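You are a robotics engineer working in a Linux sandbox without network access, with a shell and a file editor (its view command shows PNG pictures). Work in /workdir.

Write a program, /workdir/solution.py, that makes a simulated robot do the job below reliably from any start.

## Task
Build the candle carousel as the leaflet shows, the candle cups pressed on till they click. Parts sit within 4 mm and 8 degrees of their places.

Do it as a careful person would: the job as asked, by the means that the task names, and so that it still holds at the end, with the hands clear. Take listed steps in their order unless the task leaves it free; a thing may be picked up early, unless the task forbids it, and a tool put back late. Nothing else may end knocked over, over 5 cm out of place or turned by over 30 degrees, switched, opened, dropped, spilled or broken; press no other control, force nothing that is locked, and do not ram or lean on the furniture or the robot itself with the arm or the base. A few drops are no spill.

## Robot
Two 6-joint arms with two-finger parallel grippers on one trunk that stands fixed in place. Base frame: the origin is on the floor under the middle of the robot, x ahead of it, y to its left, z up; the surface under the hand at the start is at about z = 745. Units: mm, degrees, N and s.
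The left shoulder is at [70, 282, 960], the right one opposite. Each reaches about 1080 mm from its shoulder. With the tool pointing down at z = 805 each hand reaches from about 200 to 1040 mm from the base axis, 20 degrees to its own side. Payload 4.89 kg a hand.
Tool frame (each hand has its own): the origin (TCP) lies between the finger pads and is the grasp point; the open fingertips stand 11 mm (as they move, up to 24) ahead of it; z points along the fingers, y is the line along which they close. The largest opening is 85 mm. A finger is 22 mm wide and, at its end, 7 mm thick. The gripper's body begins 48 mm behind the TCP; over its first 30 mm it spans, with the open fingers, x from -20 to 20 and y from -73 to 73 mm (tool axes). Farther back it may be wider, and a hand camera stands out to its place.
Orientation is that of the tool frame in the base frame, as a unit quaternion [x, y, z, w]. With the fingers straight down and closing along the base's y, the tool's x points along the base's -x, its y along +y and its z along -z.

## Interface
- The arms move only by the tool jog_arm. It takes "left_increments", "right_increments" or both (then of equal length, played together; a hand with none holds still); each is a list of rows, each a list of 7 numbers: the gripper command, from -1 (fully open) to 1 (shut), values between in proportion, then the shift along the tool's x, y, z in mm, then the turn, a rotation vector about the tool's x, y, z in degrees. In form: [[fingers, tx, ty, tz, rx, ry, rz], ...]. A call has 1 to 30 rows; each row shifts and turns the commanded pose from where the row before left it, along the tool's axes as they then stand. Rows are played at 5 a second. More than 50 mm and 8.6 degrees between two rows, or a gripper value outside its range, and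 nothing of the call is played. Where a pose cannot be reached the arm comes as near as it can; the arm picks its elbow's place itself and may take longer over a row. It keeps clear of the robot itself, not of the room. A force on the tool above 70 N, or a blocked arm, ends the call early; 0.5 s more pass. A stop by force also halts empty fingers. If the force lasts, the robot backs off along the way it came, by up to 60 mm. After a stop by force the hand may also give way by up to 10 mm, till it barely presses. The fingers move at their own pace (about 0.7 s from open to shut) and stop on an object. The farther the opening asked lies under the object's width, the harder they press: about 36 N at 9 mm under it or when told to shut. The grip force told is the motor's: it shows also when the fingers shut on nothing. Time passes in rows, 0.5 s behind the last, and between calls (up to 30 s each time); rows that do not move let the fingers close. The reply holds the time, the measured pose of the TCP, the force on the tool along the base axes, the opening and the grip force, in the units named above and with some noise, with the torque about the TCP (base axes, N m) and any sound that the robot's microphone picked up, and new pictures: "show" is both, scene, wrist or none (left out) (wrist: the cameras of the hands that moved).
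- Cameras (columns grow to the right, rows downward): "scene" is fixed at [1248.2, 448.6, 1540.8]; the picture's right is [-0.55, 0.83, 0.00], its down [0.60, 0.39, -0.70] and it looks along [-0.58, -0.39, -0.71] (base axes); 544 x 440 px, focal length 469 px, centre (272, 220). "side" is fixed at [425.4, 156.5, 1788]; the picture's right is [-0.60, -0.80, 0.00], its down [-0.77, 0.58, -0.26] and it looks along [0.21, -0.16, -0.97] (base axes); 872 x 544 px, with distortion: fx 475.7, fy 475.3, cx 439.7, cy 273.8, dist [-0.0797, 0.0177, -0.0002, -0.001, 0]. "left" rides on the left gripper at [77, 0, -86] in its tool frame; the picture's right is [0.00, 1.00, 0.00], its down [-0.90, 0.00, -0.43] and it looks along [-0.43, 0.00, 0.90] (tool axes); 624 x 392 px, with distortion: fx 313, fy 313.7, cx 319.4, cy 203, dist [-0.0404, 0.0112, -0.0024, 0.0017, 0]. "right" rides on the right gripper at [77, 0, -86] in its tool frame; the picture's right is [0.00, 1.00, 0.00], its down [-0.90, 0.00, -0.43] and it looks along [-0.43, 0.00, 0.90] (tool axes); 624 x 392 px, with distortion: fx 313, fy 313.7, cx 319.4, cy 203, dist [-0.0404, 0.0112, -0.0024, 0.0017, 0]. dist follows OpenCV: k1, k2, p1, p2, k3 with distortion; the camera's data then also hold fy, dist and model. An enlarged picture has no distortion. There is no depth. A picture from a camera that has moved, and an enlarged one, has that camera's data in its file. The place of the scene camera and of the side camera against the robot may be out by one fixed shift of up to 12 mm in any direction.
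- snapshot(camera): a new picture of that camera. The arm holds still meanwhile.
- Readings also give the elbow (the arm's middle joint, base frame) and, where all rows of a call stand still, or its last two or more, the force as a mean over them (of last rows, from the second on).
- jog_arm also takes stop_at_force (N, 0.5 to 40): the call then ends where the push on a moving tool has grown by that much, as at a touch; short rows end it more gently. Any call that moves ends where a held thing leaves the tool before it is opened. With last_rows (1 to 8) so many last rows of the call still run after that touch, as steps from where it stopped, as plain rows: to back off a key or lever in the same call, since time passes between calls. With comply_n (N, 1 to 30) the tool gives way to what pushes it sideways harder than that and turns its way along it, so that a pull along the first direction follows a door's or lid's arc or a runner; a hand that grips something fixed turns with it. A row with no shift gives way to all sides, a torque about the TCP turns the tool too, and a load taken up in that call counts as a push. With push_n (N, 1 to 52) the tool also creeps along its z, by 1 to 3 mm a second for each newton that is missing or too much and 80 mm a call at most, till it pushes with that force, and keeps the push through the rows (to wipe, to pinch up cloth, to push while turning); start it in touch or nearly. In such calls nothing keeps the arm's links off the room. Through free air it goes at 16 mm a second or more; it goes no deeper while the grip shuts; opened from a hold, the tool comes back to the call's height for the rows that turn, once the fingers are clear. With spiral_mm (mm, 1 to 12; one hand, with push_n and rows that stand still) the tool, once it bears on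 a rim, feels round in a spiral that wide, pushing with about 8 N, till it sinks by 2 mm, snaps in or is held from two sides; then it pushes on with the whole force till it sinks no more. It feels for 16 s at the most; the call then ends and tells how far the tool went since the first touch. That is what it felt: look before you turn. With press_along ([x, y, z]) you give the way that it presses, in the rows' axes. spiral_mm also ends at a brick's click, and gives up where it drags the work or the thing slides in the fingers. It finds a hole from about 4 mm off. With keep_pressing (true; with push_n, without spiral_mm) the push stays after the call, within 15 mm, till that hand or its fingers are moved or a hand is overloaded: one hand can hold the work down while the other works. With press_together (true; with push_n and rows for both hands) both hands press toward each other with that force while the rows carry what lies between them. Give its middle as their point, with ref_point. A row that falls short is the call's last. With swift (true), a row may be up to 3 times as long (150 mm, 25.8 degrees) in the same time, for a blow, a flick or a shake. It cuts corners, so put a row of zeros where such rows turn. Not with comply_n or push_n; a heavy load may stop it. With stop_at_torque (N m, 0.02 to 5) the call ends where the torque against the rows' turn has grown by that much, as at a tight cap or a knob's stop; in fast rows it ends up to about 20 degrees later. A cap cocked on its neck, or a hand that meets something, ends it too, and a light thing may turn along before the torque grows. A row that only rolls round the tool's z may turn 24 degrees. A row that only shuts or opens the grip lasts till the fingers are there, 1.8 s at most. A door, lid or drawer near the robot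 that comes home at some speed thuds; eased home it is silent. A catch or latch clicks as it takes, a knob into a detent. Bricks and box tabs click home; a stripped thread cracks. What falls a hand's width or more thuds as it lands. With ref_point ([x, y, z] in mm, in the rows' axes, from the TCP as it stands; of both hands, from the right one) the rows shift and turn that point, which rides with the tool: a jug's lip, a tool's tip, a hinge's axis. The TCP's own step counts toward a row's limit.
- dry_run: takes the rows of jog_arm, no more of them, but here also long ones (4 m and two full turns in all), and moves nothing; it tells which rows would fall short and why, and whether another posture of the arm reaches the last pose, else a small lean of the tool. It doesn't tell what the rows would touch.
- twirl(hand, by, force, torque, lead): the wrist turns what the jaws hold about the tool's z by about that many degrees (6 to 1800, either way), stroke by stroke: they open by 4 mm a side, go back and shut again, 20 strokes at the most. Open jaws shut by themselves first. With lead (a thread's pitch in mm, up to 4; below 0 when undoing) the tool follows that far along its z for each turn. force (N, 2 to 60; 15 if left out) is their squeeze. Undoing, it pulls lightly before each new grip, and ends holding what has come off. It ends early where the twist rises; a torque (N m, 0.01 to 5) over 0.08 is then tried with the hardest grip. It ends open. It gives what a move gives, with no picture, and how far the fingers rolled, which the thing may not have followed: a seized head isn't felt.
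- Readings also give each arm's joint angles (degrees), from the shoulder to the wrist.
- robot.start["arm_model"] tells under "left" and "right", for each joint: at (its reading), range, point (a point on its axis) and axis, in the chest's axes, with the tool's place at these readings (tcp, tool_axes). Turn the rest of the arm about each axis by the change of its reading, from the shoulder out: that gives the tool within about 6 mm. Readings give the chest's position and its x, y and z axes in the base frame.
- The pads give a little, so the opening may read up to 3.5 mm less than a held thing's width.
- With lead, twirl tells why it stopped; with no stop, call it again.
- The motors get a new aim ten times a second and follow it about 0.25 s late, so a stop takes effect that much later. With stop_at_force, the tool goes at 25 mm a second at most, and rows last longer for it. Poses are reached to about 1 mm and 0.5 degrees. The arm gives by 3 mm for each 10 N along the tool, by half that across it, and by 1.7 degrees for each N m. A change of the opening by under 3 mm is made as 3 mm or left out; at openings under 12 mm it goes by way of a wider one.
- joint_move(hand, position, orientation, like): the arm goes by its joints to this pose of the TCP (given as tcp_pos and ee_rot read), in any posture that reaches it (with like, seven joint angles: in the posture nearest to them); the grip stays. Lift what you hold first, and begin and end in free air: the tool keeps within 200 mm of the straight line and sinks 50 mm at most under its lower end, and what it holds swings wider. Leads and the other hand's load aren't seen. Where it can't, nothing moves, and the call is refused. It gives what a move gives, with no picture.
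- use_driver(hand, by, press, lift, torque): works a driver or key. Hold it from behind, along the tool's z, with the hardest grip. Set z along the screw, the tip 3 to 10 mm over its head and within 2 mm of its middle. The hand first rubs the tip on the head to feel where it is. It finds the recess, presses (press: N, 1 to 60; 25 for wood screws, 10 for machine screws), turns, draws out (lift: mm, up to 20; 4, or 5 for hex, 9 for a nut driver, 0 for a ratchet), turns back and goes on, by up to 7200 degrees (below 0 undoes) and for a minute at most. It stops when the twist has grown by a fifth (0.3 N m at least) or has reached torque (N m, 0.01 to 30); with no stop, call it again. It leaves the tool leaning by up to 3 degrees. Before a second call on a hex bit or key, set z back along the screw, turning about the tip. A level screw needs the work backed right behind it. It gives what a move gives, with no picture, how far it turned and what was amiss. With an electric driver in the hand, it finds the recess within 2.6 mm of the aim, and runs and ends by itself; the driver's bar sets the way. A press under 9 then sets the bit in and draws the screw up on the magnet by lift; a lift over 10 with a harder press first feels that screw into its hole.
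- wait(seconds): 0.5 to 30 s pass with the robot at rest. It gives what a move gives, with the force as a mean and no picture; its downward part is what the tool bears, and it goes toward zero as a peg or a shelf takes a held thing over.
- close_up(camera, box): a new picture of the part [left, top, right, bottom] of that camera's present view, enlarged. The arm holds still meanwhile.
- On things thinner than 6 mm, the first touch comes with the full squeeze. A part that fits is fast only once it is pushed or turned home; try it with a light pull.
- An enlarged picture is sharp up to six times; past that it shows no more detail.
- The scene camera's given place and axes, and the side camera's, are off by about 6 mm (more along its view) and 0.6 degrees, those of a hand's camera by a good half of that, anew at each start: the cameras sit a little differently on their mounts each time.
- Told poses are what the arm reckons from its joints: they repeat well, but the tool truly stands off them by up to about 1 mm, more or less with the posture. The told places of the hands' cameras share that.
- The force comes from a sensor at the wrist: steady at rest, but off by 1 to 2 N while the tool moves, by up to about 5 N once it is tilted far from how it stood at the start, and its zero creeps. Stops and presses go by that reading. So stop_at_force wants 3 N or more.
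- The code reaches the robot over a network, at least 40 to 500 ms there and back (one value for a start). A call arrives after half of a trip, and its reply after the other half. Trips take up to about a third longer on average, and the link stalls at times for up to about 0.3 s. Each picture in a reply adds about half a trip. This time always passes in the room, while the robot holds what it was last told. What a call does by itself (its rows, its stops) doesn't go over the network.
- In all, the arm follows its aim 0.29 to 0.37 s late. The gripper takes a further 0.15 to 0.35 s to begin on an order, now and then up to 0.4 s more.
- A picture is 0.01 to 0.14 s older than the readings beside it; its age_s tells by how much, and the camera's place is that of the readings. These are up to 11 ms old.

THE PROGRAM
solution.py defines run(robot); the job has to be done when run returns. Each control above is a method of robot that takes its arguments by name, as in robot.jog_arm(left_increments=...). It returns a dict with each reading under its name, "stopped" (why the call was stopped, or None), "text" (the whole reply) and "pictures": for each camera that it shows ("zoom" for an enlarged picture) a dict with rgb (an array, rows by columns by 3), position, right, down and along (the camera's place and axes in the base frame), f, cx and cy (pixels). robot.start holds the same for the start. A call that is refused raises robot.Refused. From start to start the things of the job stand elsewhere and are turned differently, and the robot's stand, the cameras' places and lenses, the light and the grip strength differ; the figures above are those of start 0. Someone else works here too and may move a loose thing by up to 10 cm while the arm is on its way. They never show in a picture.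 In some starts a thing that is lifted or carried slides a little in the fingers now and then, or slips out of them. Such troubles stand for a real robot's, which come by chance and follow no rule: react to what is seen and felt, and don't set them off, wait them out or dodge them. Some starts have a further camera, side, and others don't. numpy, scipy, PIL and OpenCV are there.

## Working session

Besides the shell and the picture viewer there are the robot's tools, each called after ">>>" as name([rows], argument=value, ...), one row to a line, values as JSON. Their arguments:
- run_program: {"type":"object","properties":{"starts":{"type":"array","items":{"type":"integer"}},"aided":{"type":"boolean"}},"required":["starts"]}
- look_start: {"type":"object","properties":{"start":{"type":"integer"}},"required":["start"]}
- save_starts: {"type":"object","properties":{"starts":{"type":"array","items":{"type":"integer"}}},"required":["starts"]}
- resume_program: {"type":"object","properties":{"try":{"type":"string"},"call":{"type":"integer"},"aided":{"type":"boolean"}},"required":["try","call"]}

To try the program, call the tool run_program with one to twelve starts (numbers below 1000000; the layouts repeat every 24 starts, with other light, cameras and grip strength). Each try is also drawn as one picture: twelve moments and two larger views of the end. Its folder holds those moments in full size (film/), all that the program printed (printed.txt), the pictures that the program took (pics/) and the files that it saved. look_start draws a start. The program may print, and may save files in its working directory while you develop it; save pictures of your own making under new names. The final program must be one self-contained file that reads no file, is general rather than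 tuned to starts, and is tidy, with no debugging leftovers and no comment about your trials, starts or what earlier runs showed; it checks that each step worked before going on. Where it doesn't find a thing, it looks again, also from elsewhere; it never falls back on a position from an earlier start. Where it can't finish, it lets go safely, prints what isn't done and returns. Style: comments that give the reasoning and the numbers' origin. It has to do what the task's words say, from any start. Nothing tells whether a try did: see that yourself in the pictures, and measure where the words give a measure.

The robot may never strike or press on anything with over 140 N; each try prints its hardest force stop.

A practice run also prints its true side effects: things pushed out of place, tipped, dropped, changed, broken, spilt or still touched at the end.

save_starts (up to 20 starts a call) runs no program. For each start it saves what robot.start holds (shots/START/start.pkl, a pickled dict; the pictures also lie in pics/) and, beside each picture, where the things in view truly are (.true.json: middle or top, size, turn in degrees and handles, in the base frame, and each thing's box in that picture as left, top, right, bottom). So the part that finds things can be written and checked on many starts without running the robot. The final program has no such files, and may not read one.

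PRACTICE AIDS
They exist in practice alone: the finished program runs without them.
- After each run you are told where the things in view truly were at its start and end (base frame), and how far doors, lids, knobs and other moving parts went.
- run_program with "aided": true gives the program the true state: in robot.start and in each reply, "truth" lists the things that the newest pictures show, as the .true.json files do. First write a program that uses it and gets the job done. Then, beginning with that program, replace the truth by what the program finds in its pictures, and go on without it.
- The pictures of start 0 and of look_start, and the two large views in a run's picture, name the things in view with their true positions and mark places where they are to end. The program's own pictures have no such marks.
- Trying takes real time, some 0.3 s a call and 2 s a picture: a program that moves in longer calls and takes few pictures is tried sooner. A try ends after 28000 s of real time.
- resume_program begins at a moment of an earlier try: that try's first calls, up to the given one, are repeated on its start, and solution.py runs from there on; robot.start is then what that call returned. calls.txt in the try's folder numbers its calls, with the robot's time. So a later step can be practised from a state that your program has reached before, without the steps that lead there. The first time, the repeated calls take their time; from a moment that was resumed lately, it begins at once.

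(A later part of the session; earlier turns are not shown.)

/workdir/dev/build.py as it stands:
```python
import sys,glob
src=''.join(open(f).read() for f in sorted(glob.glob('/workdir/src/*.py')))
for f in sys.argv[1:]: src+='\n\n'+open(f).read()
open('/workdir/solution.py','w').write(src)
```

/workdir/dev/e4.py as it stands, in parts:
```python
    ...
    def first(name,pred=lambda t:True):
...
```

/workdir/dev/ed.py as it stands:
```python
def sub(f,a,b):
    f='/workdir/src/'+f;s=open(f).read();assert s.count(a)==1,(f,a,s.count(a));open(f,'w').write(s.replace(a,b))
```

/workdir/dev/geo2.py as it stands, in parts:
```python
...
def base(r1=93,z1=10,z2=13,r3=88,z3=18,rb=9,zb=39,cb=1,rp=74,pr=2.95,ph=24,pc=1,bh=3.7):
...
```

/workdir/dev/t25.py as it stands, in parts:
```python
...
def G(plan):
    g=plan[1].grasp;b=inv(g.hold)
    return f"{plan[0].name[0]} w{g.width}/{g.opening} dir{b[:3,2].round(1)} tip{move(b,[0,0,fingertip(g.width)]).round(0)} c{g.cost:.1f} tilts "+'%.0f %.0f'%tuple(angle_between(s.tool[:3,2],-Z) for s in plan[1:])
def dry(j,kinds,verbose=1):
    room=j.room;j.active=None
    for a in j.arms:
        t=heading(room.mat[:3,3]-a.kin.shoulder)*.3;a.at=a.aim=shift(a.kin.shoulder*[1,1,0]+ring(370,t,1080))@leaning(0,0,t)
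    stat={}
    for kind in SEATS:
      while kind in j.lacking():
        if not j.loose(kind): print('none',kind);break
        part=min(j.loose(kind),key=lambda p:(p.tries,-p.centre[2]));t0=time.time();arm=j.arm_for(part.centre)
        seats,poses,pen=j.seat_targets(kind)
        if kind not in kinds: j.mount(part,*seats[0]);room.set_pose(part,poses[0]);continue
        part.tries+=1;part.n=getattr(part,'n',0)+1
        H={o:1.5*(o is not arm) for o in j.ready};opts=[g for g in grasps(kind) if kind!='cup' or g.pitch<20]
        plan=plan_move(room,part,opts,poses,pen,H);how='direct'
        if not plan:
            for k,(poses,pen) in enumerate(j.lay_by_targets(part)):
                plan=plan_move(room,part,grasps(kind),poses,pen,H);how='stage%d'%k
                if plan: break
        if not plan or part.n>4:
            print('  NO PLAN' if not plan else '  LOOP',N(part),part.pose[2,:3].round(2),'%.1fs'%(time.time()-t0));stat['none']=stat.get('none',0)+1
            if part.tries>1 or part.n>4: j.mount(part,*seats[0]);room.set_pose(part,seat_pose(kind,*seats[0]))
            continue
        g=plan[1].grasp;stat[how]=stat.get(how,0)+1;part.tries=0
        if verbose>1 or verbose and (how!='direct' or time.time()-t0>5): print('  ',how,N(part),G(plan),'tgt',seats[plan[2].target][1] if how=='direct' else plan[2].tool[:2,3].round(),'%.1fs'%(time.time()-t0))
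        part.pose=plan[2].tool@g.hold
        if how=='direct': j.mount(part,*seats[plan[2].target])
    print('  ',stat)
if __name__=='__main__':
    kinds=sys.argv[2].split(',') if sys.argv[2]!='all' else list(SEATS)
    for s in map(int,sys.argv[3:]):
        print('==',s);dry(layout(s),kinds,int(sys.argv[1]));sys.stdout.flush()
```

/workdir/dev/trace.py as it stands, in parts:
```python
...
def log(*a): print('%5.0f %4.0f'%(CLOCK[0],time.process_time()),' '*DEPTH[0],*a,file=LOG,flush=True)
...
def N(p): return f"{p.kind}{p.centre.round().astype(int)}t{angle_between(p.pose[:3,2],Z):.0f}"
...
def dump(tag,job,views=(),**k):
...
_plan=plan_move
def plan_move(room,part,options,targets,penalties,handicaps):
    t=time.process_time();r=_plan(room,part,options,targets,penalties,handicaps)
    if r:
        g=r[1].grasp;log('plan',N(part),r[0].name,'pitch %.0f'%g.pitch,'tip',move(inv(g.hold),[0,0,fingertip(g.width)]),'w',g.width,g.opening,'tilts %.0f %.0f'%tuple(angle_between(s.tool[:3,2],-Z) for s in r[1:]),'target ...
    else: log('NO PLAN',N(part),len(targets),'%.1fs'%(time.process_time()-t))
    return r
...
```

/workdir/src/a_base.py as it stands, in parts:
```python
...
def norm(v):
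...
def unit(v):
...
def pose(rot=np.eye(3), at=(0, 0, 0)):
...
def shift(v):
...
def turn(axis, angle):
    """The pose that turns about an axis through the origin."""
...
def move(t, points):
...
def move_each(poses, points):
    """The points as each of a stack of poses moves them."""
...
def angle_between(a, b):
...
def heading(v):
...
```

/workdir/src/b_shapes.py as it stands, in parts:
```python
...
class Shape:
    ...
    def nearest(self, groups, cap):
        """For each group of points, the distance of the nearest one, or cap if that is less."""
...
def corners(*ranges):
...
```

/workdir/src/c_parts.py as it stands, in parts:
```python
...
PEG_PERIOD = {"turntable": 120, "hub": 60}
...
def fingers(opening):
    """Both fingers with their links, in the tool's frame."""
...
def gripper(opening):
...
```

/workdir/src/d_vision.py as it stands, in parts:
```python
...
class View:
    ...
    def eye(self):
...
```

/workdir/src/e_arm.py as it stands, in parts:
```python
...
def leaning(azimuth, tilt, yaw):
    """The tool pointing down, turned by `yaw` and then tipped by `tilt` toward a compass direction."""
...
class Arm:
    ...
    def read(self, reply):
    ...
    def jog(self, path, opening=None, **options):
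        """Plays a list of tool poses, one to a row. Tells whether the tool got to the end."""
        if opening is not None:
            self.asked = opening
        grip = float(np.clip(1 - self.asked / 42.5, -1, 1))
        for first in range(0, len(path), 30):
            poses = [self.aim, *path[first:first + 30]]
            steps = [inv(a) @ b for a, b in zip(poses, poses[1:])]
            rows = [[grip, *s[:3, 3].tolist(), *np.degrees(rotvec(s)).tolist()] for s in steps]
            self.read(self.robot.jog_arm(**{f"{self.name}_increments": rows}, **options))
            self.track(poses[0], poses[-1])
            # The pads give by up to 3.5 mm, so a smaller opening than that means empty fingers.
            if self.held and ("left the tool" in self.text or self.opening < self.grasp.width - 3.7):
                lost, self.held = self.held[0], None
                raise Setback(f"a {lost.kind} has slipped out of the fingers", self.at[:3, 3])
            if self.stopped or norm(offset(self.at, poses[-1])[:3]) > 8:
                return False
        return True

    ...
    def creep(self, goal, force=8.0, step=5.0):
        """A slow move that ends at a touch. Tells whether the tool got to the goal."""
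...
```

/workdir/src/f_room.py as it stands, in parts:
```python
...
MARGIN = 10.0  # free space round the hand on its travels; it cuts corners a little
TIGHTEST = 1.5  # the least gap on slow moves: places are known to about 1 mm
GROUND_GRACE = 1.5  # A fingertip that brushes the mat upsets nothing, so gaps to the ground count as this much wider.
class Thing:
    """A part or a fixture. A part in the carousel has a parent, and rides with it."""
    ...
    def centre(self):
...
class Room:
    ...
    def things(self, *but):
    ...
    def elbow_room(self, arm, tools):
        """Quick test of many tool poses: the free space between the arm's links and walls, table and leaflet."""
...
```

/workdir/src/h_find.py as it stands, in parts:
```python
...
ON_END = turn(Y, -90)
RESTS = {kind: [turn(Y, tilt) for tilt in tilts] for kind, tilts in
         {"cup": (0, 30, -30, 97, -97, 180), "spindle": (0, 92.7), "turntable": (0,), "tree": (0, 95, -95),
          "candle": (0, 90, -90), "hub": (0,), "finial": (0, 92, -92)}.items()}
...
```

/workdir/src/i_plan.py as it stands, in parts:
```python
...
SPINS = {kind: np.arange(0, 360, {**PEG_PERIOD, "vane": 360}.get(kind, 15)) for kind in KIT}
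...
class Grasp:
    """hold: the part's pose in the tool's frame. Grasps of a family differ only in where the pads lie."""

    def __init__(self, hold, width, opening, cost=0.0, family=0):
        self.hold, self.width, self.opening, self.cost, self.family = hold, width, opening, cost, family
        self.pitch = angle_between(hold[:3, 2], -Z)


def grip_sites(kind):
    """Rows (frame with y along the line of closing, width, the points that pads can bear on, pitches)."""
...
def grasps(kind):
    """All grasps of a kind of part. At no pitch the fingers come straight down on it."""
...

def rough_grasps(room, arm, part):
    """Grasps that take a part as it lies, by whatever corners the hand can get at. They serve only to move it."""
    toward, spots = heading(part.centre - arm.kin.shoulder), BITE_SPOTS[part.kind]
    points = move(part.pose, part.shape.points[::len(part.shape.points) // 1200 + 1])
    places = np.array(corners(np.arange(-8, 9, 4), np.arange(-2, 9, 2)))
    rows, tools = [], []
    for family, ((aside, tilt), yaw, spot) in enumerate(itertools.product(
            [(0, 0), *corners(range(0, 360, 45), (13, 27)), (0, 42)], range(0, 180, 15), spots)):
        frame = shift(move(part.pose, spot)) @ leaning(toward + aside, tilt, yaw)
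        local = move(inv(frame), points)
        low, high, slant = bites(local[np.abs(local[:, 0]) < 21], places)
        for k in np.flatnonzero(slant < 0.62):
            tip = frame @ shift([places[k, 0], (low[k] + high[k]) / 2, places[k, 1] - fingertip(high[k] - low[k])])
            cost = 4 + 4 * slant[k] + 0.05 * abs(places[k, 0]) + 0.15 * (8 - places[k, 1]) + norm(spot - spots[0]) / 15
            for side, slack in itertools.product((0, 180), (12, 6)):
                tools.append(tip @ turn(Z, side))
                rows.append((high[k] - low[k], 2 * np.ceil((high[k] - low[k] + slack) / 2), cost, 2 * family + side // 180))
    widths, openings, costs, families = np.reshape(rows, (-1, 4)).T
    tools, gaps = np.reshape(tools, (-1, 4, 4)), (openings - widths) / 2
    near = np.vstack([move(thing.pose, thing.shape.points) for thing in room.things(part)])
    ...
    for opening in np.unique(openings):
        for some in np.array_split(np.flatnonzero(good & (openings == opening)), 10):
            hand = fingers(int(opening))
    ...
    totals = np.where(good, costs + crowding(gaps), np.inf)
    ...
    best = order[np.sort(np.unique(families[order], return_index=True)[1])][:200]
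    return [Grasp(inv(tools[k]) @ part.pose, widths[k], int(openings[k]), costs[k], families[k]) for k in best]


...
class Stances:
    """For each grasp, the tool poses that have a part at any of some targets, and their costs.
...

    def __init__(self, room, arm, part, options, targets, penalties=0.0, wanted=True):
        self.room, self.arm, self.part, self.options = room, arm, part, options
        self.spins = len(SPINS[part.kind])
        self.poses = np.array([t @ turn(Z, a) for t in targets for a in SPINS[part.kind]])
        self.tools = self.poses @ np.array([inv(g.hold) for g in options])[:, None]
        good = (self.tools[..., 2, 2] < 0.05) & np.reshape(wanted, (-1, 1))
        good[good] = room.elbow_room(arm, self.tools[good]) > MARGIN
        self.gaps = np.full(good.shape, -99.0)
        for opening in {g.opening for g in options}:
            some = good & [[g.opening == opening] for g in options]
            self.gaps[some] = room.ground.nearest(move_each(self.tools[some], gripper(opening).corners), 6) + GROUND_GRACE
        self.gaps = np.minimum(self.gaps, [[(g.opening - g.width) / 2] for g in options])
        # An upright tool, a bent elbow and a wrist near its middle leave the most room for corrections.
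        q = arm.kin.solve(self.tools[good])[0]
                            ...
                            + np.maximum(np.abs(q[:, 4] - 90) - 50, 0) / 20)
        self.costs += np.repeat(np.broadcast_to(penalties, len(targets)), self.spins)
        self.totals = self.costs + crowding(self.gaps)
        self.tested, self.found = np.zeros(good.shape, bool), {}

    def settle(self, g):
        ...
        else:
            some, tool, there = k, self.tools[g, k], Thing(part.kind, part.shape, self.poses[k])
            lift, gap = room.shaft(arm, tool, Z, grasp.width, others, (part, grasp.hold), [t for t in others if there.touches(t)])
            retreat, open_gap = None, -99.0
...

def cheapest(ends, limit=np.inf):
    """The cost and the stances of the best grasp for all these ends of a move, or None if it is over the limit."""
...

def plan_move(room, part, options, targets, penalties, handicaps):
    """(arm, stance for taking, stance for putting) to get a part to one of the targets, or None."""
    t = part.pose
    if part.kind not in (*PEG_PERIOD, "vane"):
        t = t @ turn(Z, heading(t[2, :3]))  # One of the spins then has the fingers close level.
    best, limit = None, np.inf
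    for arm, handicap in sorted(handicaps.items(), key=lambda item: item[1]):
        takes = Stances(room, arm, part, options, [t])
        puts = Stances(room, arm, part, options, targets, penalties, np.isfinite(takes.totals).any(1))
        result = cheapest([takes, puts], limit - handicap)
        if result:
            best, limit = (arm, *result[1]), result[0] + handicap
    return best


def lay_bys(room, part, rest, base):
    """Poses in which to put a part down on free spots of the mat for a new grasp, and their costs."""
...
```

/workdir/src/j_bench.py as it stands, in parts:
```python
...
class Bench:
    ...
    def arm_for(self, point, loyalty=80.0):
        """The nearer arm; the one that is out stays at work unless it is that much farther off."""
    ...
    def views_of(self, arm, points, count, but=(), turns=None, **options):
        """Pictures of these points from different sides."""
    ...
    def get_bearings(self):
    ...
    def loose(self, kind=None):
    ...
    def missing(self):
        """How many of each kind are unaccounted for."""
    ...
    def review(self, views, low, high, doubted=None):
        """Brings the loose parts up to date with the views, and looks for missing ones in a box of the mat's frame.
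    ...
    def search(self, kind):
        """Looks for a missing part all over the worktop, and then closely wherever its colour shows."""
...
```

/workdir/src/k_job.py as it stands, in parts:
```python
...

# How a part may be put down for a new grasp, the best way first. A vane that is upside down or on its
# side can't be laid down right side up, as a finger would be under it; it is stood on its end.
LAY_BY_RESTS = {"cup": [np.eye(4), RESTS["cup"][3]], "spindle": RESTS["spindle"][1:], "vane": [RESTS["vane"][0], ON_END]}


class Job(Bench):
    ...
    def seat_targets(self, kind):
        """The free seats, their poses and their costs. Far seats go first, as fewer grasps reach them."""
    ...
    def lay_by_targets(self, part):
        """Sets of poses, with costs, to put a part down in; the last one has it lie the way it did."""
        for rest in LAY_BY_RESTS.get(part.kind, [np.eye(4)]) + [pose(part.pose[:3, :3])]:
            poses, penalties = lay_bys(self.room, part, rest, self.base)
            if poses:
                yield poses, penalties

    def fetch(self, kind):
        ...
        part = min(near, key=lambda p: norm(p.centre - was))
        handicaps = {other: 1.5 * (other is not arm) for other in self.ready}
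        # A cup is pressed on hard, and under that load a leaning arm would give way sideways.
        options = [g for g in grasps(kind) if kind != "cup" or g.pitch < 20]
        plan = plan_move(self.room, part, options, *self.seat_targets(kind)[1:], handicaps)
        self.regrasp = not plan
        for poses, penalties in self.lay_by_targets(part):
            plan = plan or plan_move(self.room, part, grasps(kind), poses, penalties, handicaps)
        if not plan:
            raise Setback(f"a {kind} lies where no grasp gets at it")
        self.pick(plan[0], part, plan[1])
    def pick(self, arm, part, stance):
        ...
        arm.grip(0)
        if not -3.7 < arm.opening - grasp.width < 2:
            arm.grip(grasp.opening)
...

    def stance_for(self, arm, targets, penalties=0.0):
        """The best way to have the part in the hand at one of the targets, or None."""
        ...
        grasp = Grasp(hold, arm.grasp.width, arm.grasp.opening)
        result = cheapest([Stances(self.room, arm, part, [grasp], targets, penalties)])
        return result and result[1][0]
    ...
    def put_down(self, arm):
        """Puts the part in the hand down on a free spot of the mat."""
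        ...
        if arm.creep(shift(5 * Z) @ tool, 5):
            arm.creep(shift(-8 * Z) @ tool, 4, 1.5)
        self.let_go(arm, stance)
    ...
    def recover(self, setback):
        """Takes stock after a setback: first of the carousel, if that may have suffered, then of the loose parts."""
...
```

```bash
cd /workdir/dev && export OMP_NUM_THREADS=1 OPENBLAS_NUM_THREADS=1 && python3 - <<'EOF'
from ed import sub
sub('i_plan.py','np.flatnonzero(slant < 0.62)','np.flatnonzero((slant < 0.62) & (high - low < 36))')
EOF
python3 t27.py
```

```text
1 vane[ 862 -180  764]t53 144 1.5s
     w18.9/26 c5.6 close [ 0.81 -0.59  0.02] tip [ 1.  2. 11.] tilt 27 gap [3.34]
     w20.6/34 c5.9 close [-0.87 -0.03 -0.49] tip [-2.  2. 10.] tilt 13 gap [4.36]
     w20.6/34 c5.9 close [0.87 0.03 0.49] tip [-2.  2. 10.] tilt 13 gap [4.36]
1 vane[958 272 751]t27 103 0.9s
     w17.9/30 c5.6 close [-0.95  0.33  0.  ] tip [-0. -1.  9.] tilt 0 gap [5.07]
     w17.9/30 c5.6 close [ 0.95 -0.33 -0.  ] tip [-0. -1.  9.] tilt 0 gap [5.07]
     w19.1/32 c6.1 close [ 0.84 -0.53 -0.12] tip [-1. -1.  9.] tilt 0 gap [5.21]
3 vane[831 127 766]t20 200 1.0s
     w19.2/32 c4.8 close [-0.35  0.89 -0.3 ] tip [-0. -3.  0.] tilt 0 gap [4.05]
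     w19.2/32 c4.8 close [ 0.35 -0.89  0.3 ] tip [-0. -3.  0.] tilt 0 gap [4.05]
     w16.4/30 c4.8 close [-0.1   0.94 -0.34] tip [ 7. -2. -1.] tilt 0 gap [3.96]
3 vane[943 317 756]t33 183 1.0s
     w18.3/32 c4.4 close [0.09 0.86 0.51] tip [2. 4. 1.] tilt 0 gap [4.61]
     w18.3/32 c4.4 close [-0.09 -0.86 -0.51] tip [2. 4. 1.] tilt 0 gap [4.61]
     w18.5/32 c4.6 close [-0.04 -0.79 -0.62] tip [2. 2. 5.] tilt 13 gap [3.65]
19 vane[949 205 754]t57 19 0.8s
     w22.6/36 c5.8 close [0.5  0.65 0.56] tip [-8.  3. 11.] tilt 27 gap [0.66]
     w23.1/36 c6.5 close [0.55 0.55 0.63] tip [-7.  3. 11.] tilt 13 gap [2.49]
     w21.0/28 c6.5 close [ 0.83 -0.16  0.54] tip [-2. -0. 11.] tilt 27 gap [2.23]
18 vane[872 140 760]t28 200 1.2s
     w18.6/32 c5.3 close [ 0.71 -0.71  0.02] tip [ 0. -0.  8.] tilt 13 gap [6.27]
     w18.6/32 c5.3 close [-0.71  0.71 -0.02] tip [ 0. -0.  8.] tilt 13 gap [6.27]
     w18.6/32 c5.3 close [-0.67  0.74 -0.03] tip [ 0. -0.  8.] tilt 27 gap [3.07]
23 vane[957 243 753]t48 38 0.7s
     w23.2/30 c4.5 close [0.58 0.52 0.63] tip [-6.  9.  5.] tilt 0 gap [3.28]
     w23.3/30 c4.7 close [0.58 0.48 0.65] tip [-7.  7.  9.] tilt 13 gap [3.49]
     w23.2/30 c4.8 close [-0.58 -0.52 -0.63] tip [-6.  8.  7.] tilt 0 gap [3.34]
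13 vane[851 211 761]t28 190 1.4s
     w18.4/32 c5.5 close [-0.65  0.76  0.05] tip [-0.  0.  8.] tilt 13 gap [5.42]
     w18.4/32 c5.5 close [ 0.65 -0.76 -0.05] tip [-0.  0.  8.] tilt 13 gap [5.42]
     w18.8/32 c5.6 close [-0.83  0.56  0.02] tip [-1. -1.  9.] tilt 13 gap [7.46]
14 vane[812 145 762]t50 200 1.5s
     w19.7/32 c4.3 close [0.09 0.64 0.76] tip [4. 6. 2.] tilt 0 gap [3.34]
     w19.7/32 c4.3 close [-0.09 -0.64 -0.76] tip [4. 6. 2.] tilt 0 gap [3.34]
     w23.2/36 c4.5 close [0.57 0.51 0.64] tip [-6.  9.  6.] tilt 0 gap [3.17]
21 vane[880 378 761]t28 119 0.7s
     w22.2/36 c5.2 close [-0.43 -0.71 -0.56] tip [-3.  5.  4.] tilt 13 gap [3.98]
     w20.1/34 c5.3 close [0.16 0.74 0.65] tip [1. 2. 4.] tilt 13 gap [4.47]
     w23.2/36 c5.1 close [-0.6  -0.52 -0.6 ] tip [1. 1. 6.] tilt 13 gap [5.98]
21 vane[746 264 764]t67 200 0.9s
     w18.5/32 c4.6 close [0.03 0.39 0.92] tip [-1.  4.  6.] tilt 13 gap [4.44]
     w23.0/36 c4.7 close [-0.68  0.25  0.69] tip [-6.  3.  0.] tilt 0 gap [5.22]
     w23.0/36 c4.7 close [ 0.68 -0.25 -0.69] tip [-6.  3.  0.] tilt 0 gap [5.22]
18 vane[ 969 -297  754]t85 130 0.7s
     w21.7/34 c5.5 close [ 0.69 -0.07 -0.72] tip [-6.  1.  2.] tilt 13 gap [4.81]
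     w21.7/34 c5.5 close [-0.69  0.07  0.72] tip [-6.  1.  2.] tilt 13 gap [4.81]
     w16.0/24 c5.2 close [ 0.01 -0.09  1.  ] tip [ 7. -5.  7.] tilt 0 gap [3.53]
```

```bash
cd /workdir/dev && export OMP_NUM_THREADS=1 OPENBLAS_NUM_THREADS=1 && python3 - <<'EOF'
from ed import sub
sub('i_plan.py','''    """hold: the part's pose in the tool's frame. Grasps of a family differ only in where the pads lie."""

    def __init__(self, hold, width, opening, cost=0.0, family=0):
        self.hold, self.width, self.opening, self.cost, self.family = hold, width, opening, cost, family
        self.pitch = angle_between(hold[:3, 2], -Z)
''','''    """hold: the part's pose in the tool's frame. Grasps of a family differ only in where the pads lie."""

    def __init__(self, hold, width, opening, cost=0.0, family=0, rough=False):
        self.hold, self.width, self.opening, self.cost, self.family = hold, width, opening, cost, family
        self.pitch, self.rough = angle_between(hold[:3, 2], -Z), rough
        # Shut farther than this, the fingers are empty. The pads give by 3.5 mm; in a rough grasp the part may twist too.
        self.narrowest = 5.0 if rough else width - 3.7
''')
sub('i_plan.py','int(openings[k]), costs[k], families[k]) for k in best]','int(openings[k]), costs[k], -1 - families[k], True) for k in best]')
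sub('i_plan.py','''    def __init__(self, room, arm, part, options, targets, penalties=0.0, wanted=True):
        self.room, self.arm, self.part, self.options = room, arm, part, options
        self.spins = len(SPINS[part.kind])
        self.poses = np.array([t @ turn(Z, a) for t in targets for a in SPINS[part.kind]])
        self.tools = self.poses @ np.array([inv(g.hold) for g in options])[:, None]
        good = (self.tools[..., 2, 2] < 0.05) & np.reshape(wanted, (-1, 1))
        good[good] = room.elbow_room(arm, self.tools[good]) > MARGIN
        self.gaps = np.full(good.shape, -99.0)
        for opening in {g.opening for g in options}:
            some = good & [[g.opening == opening] for g in options]
            self.gaps[some] = room.ground.nearest(move_each(self.tools[some], gripper(opening).corners), 6) + GROUND_GRACE
        self.gaps = np.minimum(self.gaps, [[(g.opening - g.width) / 2] for g in options])
''','''    def __init__(self, room, arm, part, options, targets, penalties=0.0, drop=0.0):
        """drop: from how high over the mat the part may be let go, where a finger would be under it."""
        self.room, self.arm, self.part, self.options = room, arm, part, options
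        self.spins = len(SPINS[part.kind])
        poses = np.array([t @ turn(Z, a) for t in targets for a in SPINS[part.kind]])
        self.tools = poses @ inv([g.hold for g in options])[:, None]
        good = self.tools[..., 2, 2] < 0.05
        self.gaps, raised = np.full(good.shape, -99.0), np.zeros(good.shape)
        for tools, fine, gaps, up, g in zip(self.tools, good, self.gaps, raised, options):
            outline = move_each(tools[fine], gripper(g.opening).corners)
            up[fine] = np.clip(room.mat[2, 3] + 2 - outline[..., 2].min(1, initial=np.inf), 0, drop)
            tools[:, 2, 3] += up
            gaps[fine] = room.ground.nearest(outline + up[fine, None, None] * Z, 6) + GROUND_GRACE
        good &= self.gaps >= TIGHTEST
        good[good] = room.elbow_room(arm, self.tools[good]) > MARGIN
        self.gaps = np.minimum(self.gaps, [[(g.opening - g.width) / 2] for g in options])
''')
sub('i_plan.py','''        self.costs += np.repeat(np.broadcast_to(penalties, len(targets)), self.spins)
''','''        self.costs += np.repeat(np.broadcast_to(penalties, len(targets)), self.spins) + raised / 4
''')
sub('i_plan.py','''            some, tool, there = k, self.tools[g, k], Thing(part.kind, part.shape, self.poses[k])
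''','''            some, tool = k, self.tools[g, k]
            there = Thing(part.kind, part.shape, tool @ grasp.hold)
''')
sub('i_plan.py','''def plan_move(room, part, options, targets, penalties, handicaps):
    """(arm, stance for taking, stance for putting) to get a part to one of the targets, or None."""
    t = part.pose
    if part.kind not in (*PEG_PERIOD, "vane"):
        t = t @ turn(Z, heading(t[2, :3]))  # One of the spins then has the fingers close level.
    best, limit = None, np.inf
    for arm, handicap in sorted(handicaps.items(), key=lambda item: item[1]):
        takes = Stances(room, arm, part, options, [t])
        puts = Stances(room, arm, part, options, targets, penalties, np.isfinite(takes.totals).any(1))
        result = cheapest([takes, puts], limit - handicap)
        if result:
            best, limit = (arm, *result[1]), result[0] + handicap
    return best
''','''def plan_move(room, part, options, handicaps, *targets):
    """(arm, stance for taking, stance for putting) to get a part to one of the targets, or None."""
    best, limit = None, np.inf
    for arm, handicap in sorted(handicaps.items(), key=lambda item: item[1]):
        hopeful = np.isfinite(Stances(room, arm, part, options, [part.pose]).totals).any(1)
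        some = list(itertools.compress(options, hopeful))
        result = some and cheapest([Stances(room, arm, part, some, [part.pose]), Stances(room, arm, part, some, *targets)],
                                   limit - handicap)
        if result:
            best, limit = (arm, *result[1]), result[0] + handicap
    return best
''')
s=open('/workdir/src/i_plan.py').read()
s=s[:s.index('def lay_bys')]+'''def lay_bys(room, part, rests, base, random):
    """Poses in which to put a part down on free spots of the mat for a new grasp, and their costs.

    The costs have some noise, so that a second go at a part doesn't repeat the first.
    """
    grid = move(room.mat, corners(np.arange(-120, 81, 20), np.arange(-380, 381, 20), [0]))
    taken = np.vstack([move(thing.pose, thing.shape.points[::7]) for thing in room.things(part)])
    free = np.array([norm(taken[:, :2] - spot[:2]).min() for spot in grid])
    away = norm(grid - base.pose[:3, 3])
    costs = np.maximum(75 - free, 0) / 20 + np.abs(away - 200) / 100
    costs[(free < norm(move(rests[0], part.shape.corners - part.shape.middle)[:, :2]).max() + 8) | (away < 150)] = np.inf
    spots, poses, penalties = [], [], []
    while np.isfinite(costs).any() and len(spots) < 6:
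        spots.append((grid[costs.argmin()], costs.min()))
        costs[norm(grid - spots[-1][0]) < 70] = np.inf
    for (spot, cost), (rank, rest) in itertools.product(spots, enumerate(rests)):
        lying = shift(-move(rest, part.shape.middle) * [1, 1, 0] - move(rest, part.shape.corners)[:, 2].min() * Z) @ rest
        for yaw in np.arange(0, 360, 30) if part.kind in (*PEG_PERIOD, "vane") or rest[2, 2] < 0.9 else [0]:
            t = shift(spot) @ turn(Z, yaw) @ lying
            # The next grasp comes from the part's top, which had best lean toward the robot. A vane's leans to its left.
            top = np.cross(Z, t[:3, 0]) if part.kind == "vane" else t[:3, 2]
            poses.append(t)
            penalties.append(cost + 0.7 * rank + 1 + np.dot(top[:2], unit(spot[:2])) + random.uniform(0, 0.5))
    return poses, penalties
'''
open('/workdir/src/i_plan.py','w').write(s)
sub('k_job.py','''# How a part may be put down for a new grasp, the best way first. A vane that is upside down or on its
# side can't be laid down right side up, as a finger would be under it; it is stood on its end.
LAY_BY_RESTS = {"cup": [np.eye(4), RESTS["cup"][3]], "spindle": RESTS["spindle"][1:], "vane": [RESTS["vane"][0], ON_END]}
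''','''# The ways to put a part down for a new grasp: first those that leave it right side up, then those that leave
# it on its side, as half a turn takes two goes. A vane rolled by -50 to 35 degrees settles right side up.
LAY_BY_RESTS = {"cup": [[np.eye(4)], [RESTS["cup"][3]]], "spindle": [RESTS["spindle"][1:]],
                "vane": [[RESTS["vane"][0], *(turn(X, roll) for roll in (0, -48, 30))],
                         [turn(X, roll) for roll in (-90, 90, -108, 104)]]}
''')
sub('k_job.py','''        """Sets of poses, with costs, to put a part down in; the last one has it lie the way it did."""
        for rest in LAY_BY_RESTS.get(part.kind, [np.eye(4)]) + [pose(part.pose[:3, :3])]:
            poses, penalties = lay_bys(self.room, part, rest, self.base)
            if poses:
                yield poses, penalties
''','''        """Sets of poses to put a part down in, with costs and the drop allowed; the last one has it lie the way it did."""
        for rests in LAY_BY_RESTS.get(part.kind, [[np.eye(4)]]) + [[pose(part.pose[:3, :3])]]:
            poses, penalties = lay_bys(self.room, part, rests, self.base, self.random)
            if poses:
                yield poses, penalties, 12 if part.kind == "vane" or rests[0][2, 2] < 1 else 0

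    def plan(self, part):
        """(arm, stance for taking, stance for putting): to a seat if some grasp serves for that, or else to a lay-by."""
        arm = self.arm_for(part.centre)
        handicaps = {other: 1.5 * (other is not arm) for other in self.ready}
        if part.kind not in (*PEG_PERIOD, "vane"):
            part.pose = part.pose @ turn(Z, heading(part.pose[2, :3]))  # One of the spins then has the fingers close level.
        # A cup is pressed on hard, and under that load a leaning arm would give way sideways.
        options = [g for g in grasps(part.kind) if part.kind != "cup" or g.pitch < 20]
        plan = plan_move(self.room, part, options, handicaps, *self.seat_targets(part.kind)[1:])
        self.regrasp = not plan
        if self.regrasp:
            options = grasps(part.kind) + rough_grasps(self.room, arm, part, self.random)
            plans = (plan_move(self.room, part, options, handicaps, *targets) for targets in self.lay_by_targets(part))
            plan = next(filter(None, plans), None)
        return plan
''')
sub('k_job.py','''        handicaps = {other: 1.5 * (other is not arm) for other in self.ready}
        # A cup is pressed on hard, and under that load a leaning arm would give way sideways.
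        options = [g for g in grasps(kind) if kind != "cup" or g.pitch < 20]
        plan = plan_move(self.room, part, options, *self.seat_targets(kind)[1:], handicaps)
        self.regrasp = not plan
        for poses, penalties in self.lay_by_targets(part):
            plan = plan or plan_move(self.room, part, grasps(kind), poses, penalties, handicaps)
        if not plan:
''','''        plan = self.plan(part)
        if not plan:
''')
sub('k_job.py','''        if not -3.7 < arm.opening - grasp.width < 2:''','''        if not grasp.narrowest < arm.opening < grasp.width + 2:''')
sub('k_job.py','''    def stance_for(self, arm, targets, penalties=0.0):''','''    def stance_for(self, arm, *targets):''')
sub('k_job.py','[grasp], targets, penalties)])','[grasp], *targets)])')
sub('k_job.py','''            arm.creep(shift(-8 * Z) @ tool, 4, 1.5)''','''            arm.creep(shift(-1.5 * Z) @ tool, 4, 1.5)''')
sub('e_arm.py','''            # The pads give by up to 3.5 mm, so a smaller opening than that means empty fingers.
            if self.held and ("left the tool" in self.text or self.opening < self.grasp.width - 3.7):''','''            if self.held and ("left the tool" in self.text or self.opening < self.grasp.narrowest):''')
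sub('i_plan.py','def rough_grasps(room, arm, part):','def rough_grasps(room, arm, part, random):')
sub('i_plan.py','''        frame = shift(move(part.pose, spot)) @ leaning(toward + aside, tilt, yaw)
''','''        frame = shift(move(part.pose, spot)) @ leaning(toward + aside, tilt, yaw + random.uniform(0, 15))
''')
s=open('trace.py').read()
s=s.replace('''def plan_move(room,part,options,targets,penalties,handicaps):
    t=time.process_time();r=_plan(room,part,options,targets,penalties,handicaps)''','''def plan_move(room,part,options,handicaps,targets,*more):
    t=time.process_time();r=_plan(room,part,options,handicaps,targets,*more)''')
s=s.replace("r[0].name,'pitch %.0f'%g.pitch,","r[0].name,'ROUGH'*g.rough,'close',inv(g.hold)[:3,1],'dir',inv(g.hold)[:3,2],'cost %.1f'%g.cost,").replace("'w',g.width,g.opening,'tilts","'w %.1f'%g.width,g.opening,'tilts")
open('trace.py','w').write(s)
s=open('t25.py').read()
a=s.index("        H={o");b=s.index("        if not plan or part.n>4")
s=s[:a]+"        plan=j.plan(part);how='stage' if j.regrasp else 'direct'\n"+s[b:]
s=s.replace("{plan[0].name[0]} w{g.width}/{g.opening} dir","{plan[0].name[0]} {'ROUGH'*g.rough} w{g.width:.1f}/{g.opening} dir")
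s=s.replace("        part.pose=plan[2].tool@g.hold\n","""        part.pose=plan[2].tool@g.hold
        if how=='stage':
            t=part.pose;low=move(t,part.shape.corners)[:,2].min()-room.mat[2,3]
            if kind=='vane':
                roll=np.degrees(np.arctan2(t[2,1],t[2,2]));rest=RESTS['vane'][0] if -55<roll<45 else turn(Y,-9)@turn(X,90*np.sign(roll)) if -125<roll<115 else RESTS['vane'][0]@turn(X,180)
                if verbose: print('        -> roll %.0f drop %.0f'%(roll,low))
                r=turn(Z,heading(t[:3,0]))@rest;c=part.centre;part.pose=shift(c-move(r,part.shape.middle))@r
            part.pose=shift((room.mat[2,3]-move(part.pose,part.shape.corners)[:,2].min())*Z)@part.pose
""")
open('t25.py','w').write(s)
EOF
(timeout 570 python3 t25.py 1 vane 1 3 19 0 18 11 15 > /workdir/tmp/o1.txt 2>&1 &  timeout 570 python3 t25.py 1 vane 23 13 14 21 6 17 > /workdir/tmp/o2.txt 2>&1; wait); cat /workdir/tmp/o1.txt /workdir/tmp/o2.txt
```

```text
== 1
   stage vane[ 862 -180  764]t53 r ROUGH w18.9/32 dir[ 0.2  0.7 -0.7] tip[-1.  2. 12.] c7.6 tilts 13 17 tgt [ 673. -181.] 4.4s
        -> roll -27 drop 0
   stage vane[868 139 761]t30 l ROUGH w18.9/32 dir[ 0.3  0.4 -0.9] tip[ 0. -0.  8.] c5.4 tilts 13 12 tgt [685. 120.] 3.1s
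        -> roll -27 drop 0
   stage vane[958 272 751]t27 l ROUGH w18.6/32 dir[ 0.1  0.4 -0.9] tip[-1. -1.  9.] c5.8 tilts 0 1 tgt [684. 124.] 1.7s
        -> roll -27 drop 0
   {'stage': 3, 'direct': 6}
== 3
   stage vane[831 127 766]t20 l ROUGH w18.9/32 dir[-0.3 -0.3 -0.9] tip[-7. -5.  7.] c5.6 tilts 13 26 tgt [ 654. -174.] 4.1s
        -> roll 0 drop 1
   stage vane[ 794 -335  760]t29 r ROUGH w18.7/32 dir[ 0.4  0.4 -0.8] tip[-0.  0.  8.] c5.4 tilts 13 14 tgt [ 654. -180.] 2.5s
        -> roll -27 drop -0
   stage vane[943 317 756]t33 l ROUGH w18.4/32 dir[ 0.3  0.5 -0.8] tip[2. 4. 1.] c4.4 tilts 0 9 tgt [ 640. -151.] 1.6s
        -> roll -27 drop 2
   {'stage': 3, 'direct': 6}
== 19
   stage vane[853 247 764]t27 l ROUGH w19.0/32 dir[ 0.2  0.3 -0.9] tip[-1. -0.  9.] c5.8 tilts 13 8 tgt [ 667. -179.] 2.7s
        -> roll -27 drop 0
   stage vane[ 875 -324  761]t29 r ROUGH w18.9/32 dir[ 0.1  0.5 -0.9] tip[1. 4. 1.] c5.2 tilts 0 1 tgt [685. 126.] 2.3s
        -> roll -27 drop -0
   stage vane[ 778 -211  759]t27 r ROUGH w17.4/30 dir[ 0.1  0.4 -0.9] tip[5. 2. 3.] c4.7 tilts 0 1 tgt [ 750. -254.] 3.1s
        -> roll -27 drop 0
   stage vane[949 205 754]t57 l ROUGH w18.3/32 dir[ 0.2  0.9 -0.4] tip[-2.  2. 15.] c8.2 tilts 13 38 tgt [695. 128.] 1.1s
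        -> roll -27 drop -0
   {'direct': 6, 'stage': 4}
== 0
   stage vane[ 881 -301  760]t28 r ROUGH w18.6/32 dir[ 0.2  0.2 -0.9] tip[-0.  0.  8.] c5.3 tilts 13 14 tgt [ 666. -181.] 2.8s
        -> roll -27 drop 0
   stage vane[ 962 -179  750]t153 r ROUGH w16.8/30 dir[ 0.2 -0.6  0.8] tip[1. 1. 6.] c6.3 tilts 13 54 tgt [ 636. -169.] 1.4s
        -> roll 90 drop 0
   stage vane[ 671 -150  765]t90 r  w15.0/22 dir[-0. -1.  0.] tip[-0. -2.  8.] c3.5 tilts 9 60 tgt [ 640. -165.] 2.2s
        -> roll 30 drop 7
   {'direct': 6, 'stage': 3}
== 18
   stage vane[872 140 760]t28 l ROUGH w21.3/34 dir[-0.1  0.4 -0.9] tip[-4.  0.  1.] c5.8 tilts 13 13 tgt [ 670. -159.] 4.2s
        -> roll -27 drop 0
   stage vane[956 255 756]t90 l  w15.0/22 dir[-0.3  1.  -0. ] tip[-2.  2.  8.] c2.7 tilts 6 44 tgt [694. 135.] 1.4s
        -> roll -48 drop 8
   stage vane[ 969 -297  754]t85 r ROUGH w2.7/10 dir[ 0.1 -0.9 -0.4] tip[30. -1.  8.] c6.9 tilts 27 34 tgt [ 657. -132.] 1.6s
        -> roll 30 drop 0
   {'direct': 6, 'stage': 3}
== 11
   stage vane[ 881 -350  761]t28 r ROUGH w19.6/32 dir[ 0.1  0.4 -0.9] tip[1. 4. 0.] c5.1 tilts 0 1 tgt [ 751. -260.] 2.5s
        -> roll -27 drop 0
   stage vane[701 411 760]t87 l ROUGH w21.3/34 dir[-0.3  0.9  0.3] tip[-5. -3. 13.] c5.7 tilts 27 63 tgt [689. 223.] 1.1s
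        -> roll -48 drop 4
   stage vane[ 921 -237  760]t34 r ROUGH w17.2/30 dir[ 0.4  0.4 -0.8] tip[2. 2. 4.] c4.6 tilts 13 16 tgt [ 734. -261.] 2.1s
        -> roll -27 drop 0
   {'direct': 6, 'stage': 3}
== 15
   stage vane[758 199 765]t89 l ROUGH w21.3/28 dir[-0.2  1.  -0. ] tip[-5. -3. 14.] c6.5 tilts 0 42 tgt [698. 129.] 2.9s
        -> roll -48 drop 0
   stage vane[827 365 761]t27 l ROUGH w18.4/32 dir[-0.1  0.5 -0.9] tip[-0.  2.  4.] c5.8 tilts 13 13 tgt [ 661. -152.] 2.1s
        -> roll -27 drop -0
   stage vane[ 860 -415  759]t32 r ROUGH w17.9/30 dir[ 0.4  0.5 -0.8] tip[2. 2. 4.] c4.6 tilts 13 18 tgt [674. 114.] 1.6s
        -> roll -27 drop 0
   {'direct': 6, 'stage': 3}
== 23
   stage vane[957 243 753]t48 l ROUGH w23.3/36 dir[-0.1  0.8 -0.5] tip[-7.  5. 10.] c5.0 tilts 13 33 tgt [676.  69.] 1.2s
        -> roll -27 drop 2
   {'direct': 6, 'stage': 1}
== 13
   stage vane[851 211 761]t28 l ROUGH w19.0/32 dir[ 0.3  0.2 -0.9] tip[ 0. -0.  8.] c5.4 tilts 13 14 tgt [ 665. -231.] 2.5s
        -> roll -27 drop 0
   stage vane[ 895 -437  760]t28 r ROUGH w17.7/30 dir[ 0.1  0.4 -0.9] tip[5. 3. 1.] c4.4 tilts 0 1 tgt [ 658. -222.] 2.0s
        -> roll -27 drop 0
   stage vane[ 941 -282  760]t89 r  w15.0/22 dir[-0.  1. -0.] tip[-0.  2.  8.] c2.6 tilts 1 42 tgt [ 669. -233.] 1.5s
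        -> roll -48 drop 7
   {'direct': 6, 'stage': 3}
== 14
   stage vane[812 145 762]t50 l ROUGH w19.2/32 dir[ 0.2  0.7 -0.7] tip[9. 1. 6.] c5.3 tilts 13 18 tgt [677. 128.] 2.5s
        -> roll -27 drop 2
   {'direct': 6, 'stage': 1}
== 21
   stage vane[773 165 765]t32 l ROUGH w19.0/32 dir[ 0.2  0.4 -0.9] tip[-1. -1.  9.] c5.8 tilts 13 3 tgt [ 668. -179.] 4.0s
        -> roll -27 drop 0
   stage vane[746 264 764]t67 l ROUGH w19.2/32 dir[-0.   0.8 -0.6] tip[-0.  2.  6.] c5.1 tilts 13 7 tgt [685. 128.] 1.6s
        -> roll -48 drop 0
   stage vane[880 378 761]t28 l ROUGH w18.6/32 dir[ 0.3  0.5 -0.8] tip[1. 2. 4.] c4.6 tilts 13 13 tgt [671.  17.] 1.3s
        -> roll -27 drop 0
   {'stage': 3, 'direct': 6}
== 6
   stage vane[ 557 -351  759]t89 r  w15.0/22 dir[-0.  1. -0.] tip[-0.  2.  8.] c2.6 tilts 1 42 tgt [ 666. -326.] 4.1s
        -> roll -48 drop 7
   stage vane[ 535 -811  755]t90 r ROUGH w22.0/34 dir[-0.1  1.  -0.2] tip[-5.  1. 14.] c6.5 tilts 13 52 tgt [ 666. -326.] 1.4s
        -> roll -27 drop 1
   {'direct': 6, 'stage': 2}
== 17
   stage vane[ 884 -276  760]t28 r ROUGH w17.5/30 dir[ 0.1  0.4 -0.9] tip[5. 3. 1.] c4.4 tilts 0 1 tgt [ 670. -174.] 2.6s
        -> roll -27 drop -0
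   stage vane[628 130 756]t91 l  w15.0/22 dir[ 0.  1. -0.] tip[-0. -1.  8.] c3.9 tilts 9 42 tgt [699. 134.] 2.0s
        -> roll -48 drop 4
   {'direct': 6, 'stage': 2}
```

```bash
cd /workdir/dev && export OMP_NUM_THREADS=1 OPENBLAS_NUM_THREADS=1 && python3 - <<'EOF'
from ed import sub
sub('i_plan.py','self.narrowest = 5.0 if rough else width - 3.7','self.narrowest = min(width - 3.7, 5.0 if rough else np.inf)')
EOF
cat survey.py; cat > x6.py <<'EOF'
AWK={1:[(862,-180),(868,139),(958,272)],3:[(831,127),(794,-335),(943,317)],19:[(853,247),(875,-324),(949,205)],0:[(962,-179),(881,-301)],18:[(872,140),(956,255),(969,-297)],11:[(881,-350),(701,411),(921,-237)],15:[(758,199),(827,365),(860,-415)],23:[(957,243)],13:[(851,211),(895,-437),(941,-282)],14:[(812,145)],21:[(773,165),(746,264),(880,378)],6:[(557,-351),(535,-811)],17:[(884,-276),(628,130)]}
def build(j):
    j.get_bearings()
    best=max(AWK,key=lambda s:np.mean([any(norm(p.centre[:2]-xy)<4 for p in j.loose('vane')) for xy in AWK[s]])+.01*len(AWK[s]))
    for xy in AWK[best]:
        was=np.array([*xy,760.])
        for k in range(4):
            try:
                part=min(j.loose('vane'),key=lambda p:norm(p.centre-was));log('== STAGE',N(part),k)
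                arm=j.arm_for(part.centre);was=part.centre;local=move(inv(j.room.mat),was)
                j.review(j.views_of(arm,part.outline(22),3,[part]),local-60,local+60,part)
                if j.missing().get('vane'): j.search('vane')
                part=min(j.loose('vane'),key=lambda p:norm(p.centre-was));log('is',N(part),part.pose[2,:3].round(2).tolist())
                if norm(part.centre[:2]-xy)>60 and abs(part.pose[2,1]+.44)<.15 and part.pose[2,2]>0: log('GOOD after',k);break
                opts=grasps('vane')+rough_grasps(j.room,arm,part,j.random);H={o:1.5*(o is not arm) for o in j.ready}
                plan=next(filter(None,(plan_move(j.room,part,opts,H,*t) for t in j.lay_by_targets(part))),None)
                if not plan: continue
                j.pick(plan[0],part,plan[1]);j.put_down(plan[0]);was=part.centre
            except Setback as e:
                log('setback',e)
                try:
                    if j.active.held: j.put_down(j.active)
                    j.recover(e)
                except Setback as e: log('again',e)
    log(dump('final',j))
Job.build=build
EOF
cd .. && python3 dev/build.py dev/trace.py dev/x6.py && cd dev && (nohup python3 t25.py 1 all $(seq 0 23) > /workdir/tmp/o3.txt 2>&1 &)
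```

```text
def build(self):
    self.get_bearings()
    for part in self.loose():
        if part in self.room.parts and (part.kind=='vane' or angle_between(part.pose[:3,2],Z)>10):
            local=move(inv(self.room.mat),part.centre);was=part.pose
            self.review(self.views_of(self.arm_for(part.centre),part.outline(22),3,[part]),local-60,local+60,part)
    for kind in self.missing(): self.search(kind)
    log('final',dump('final',self))
Job.build=build
```

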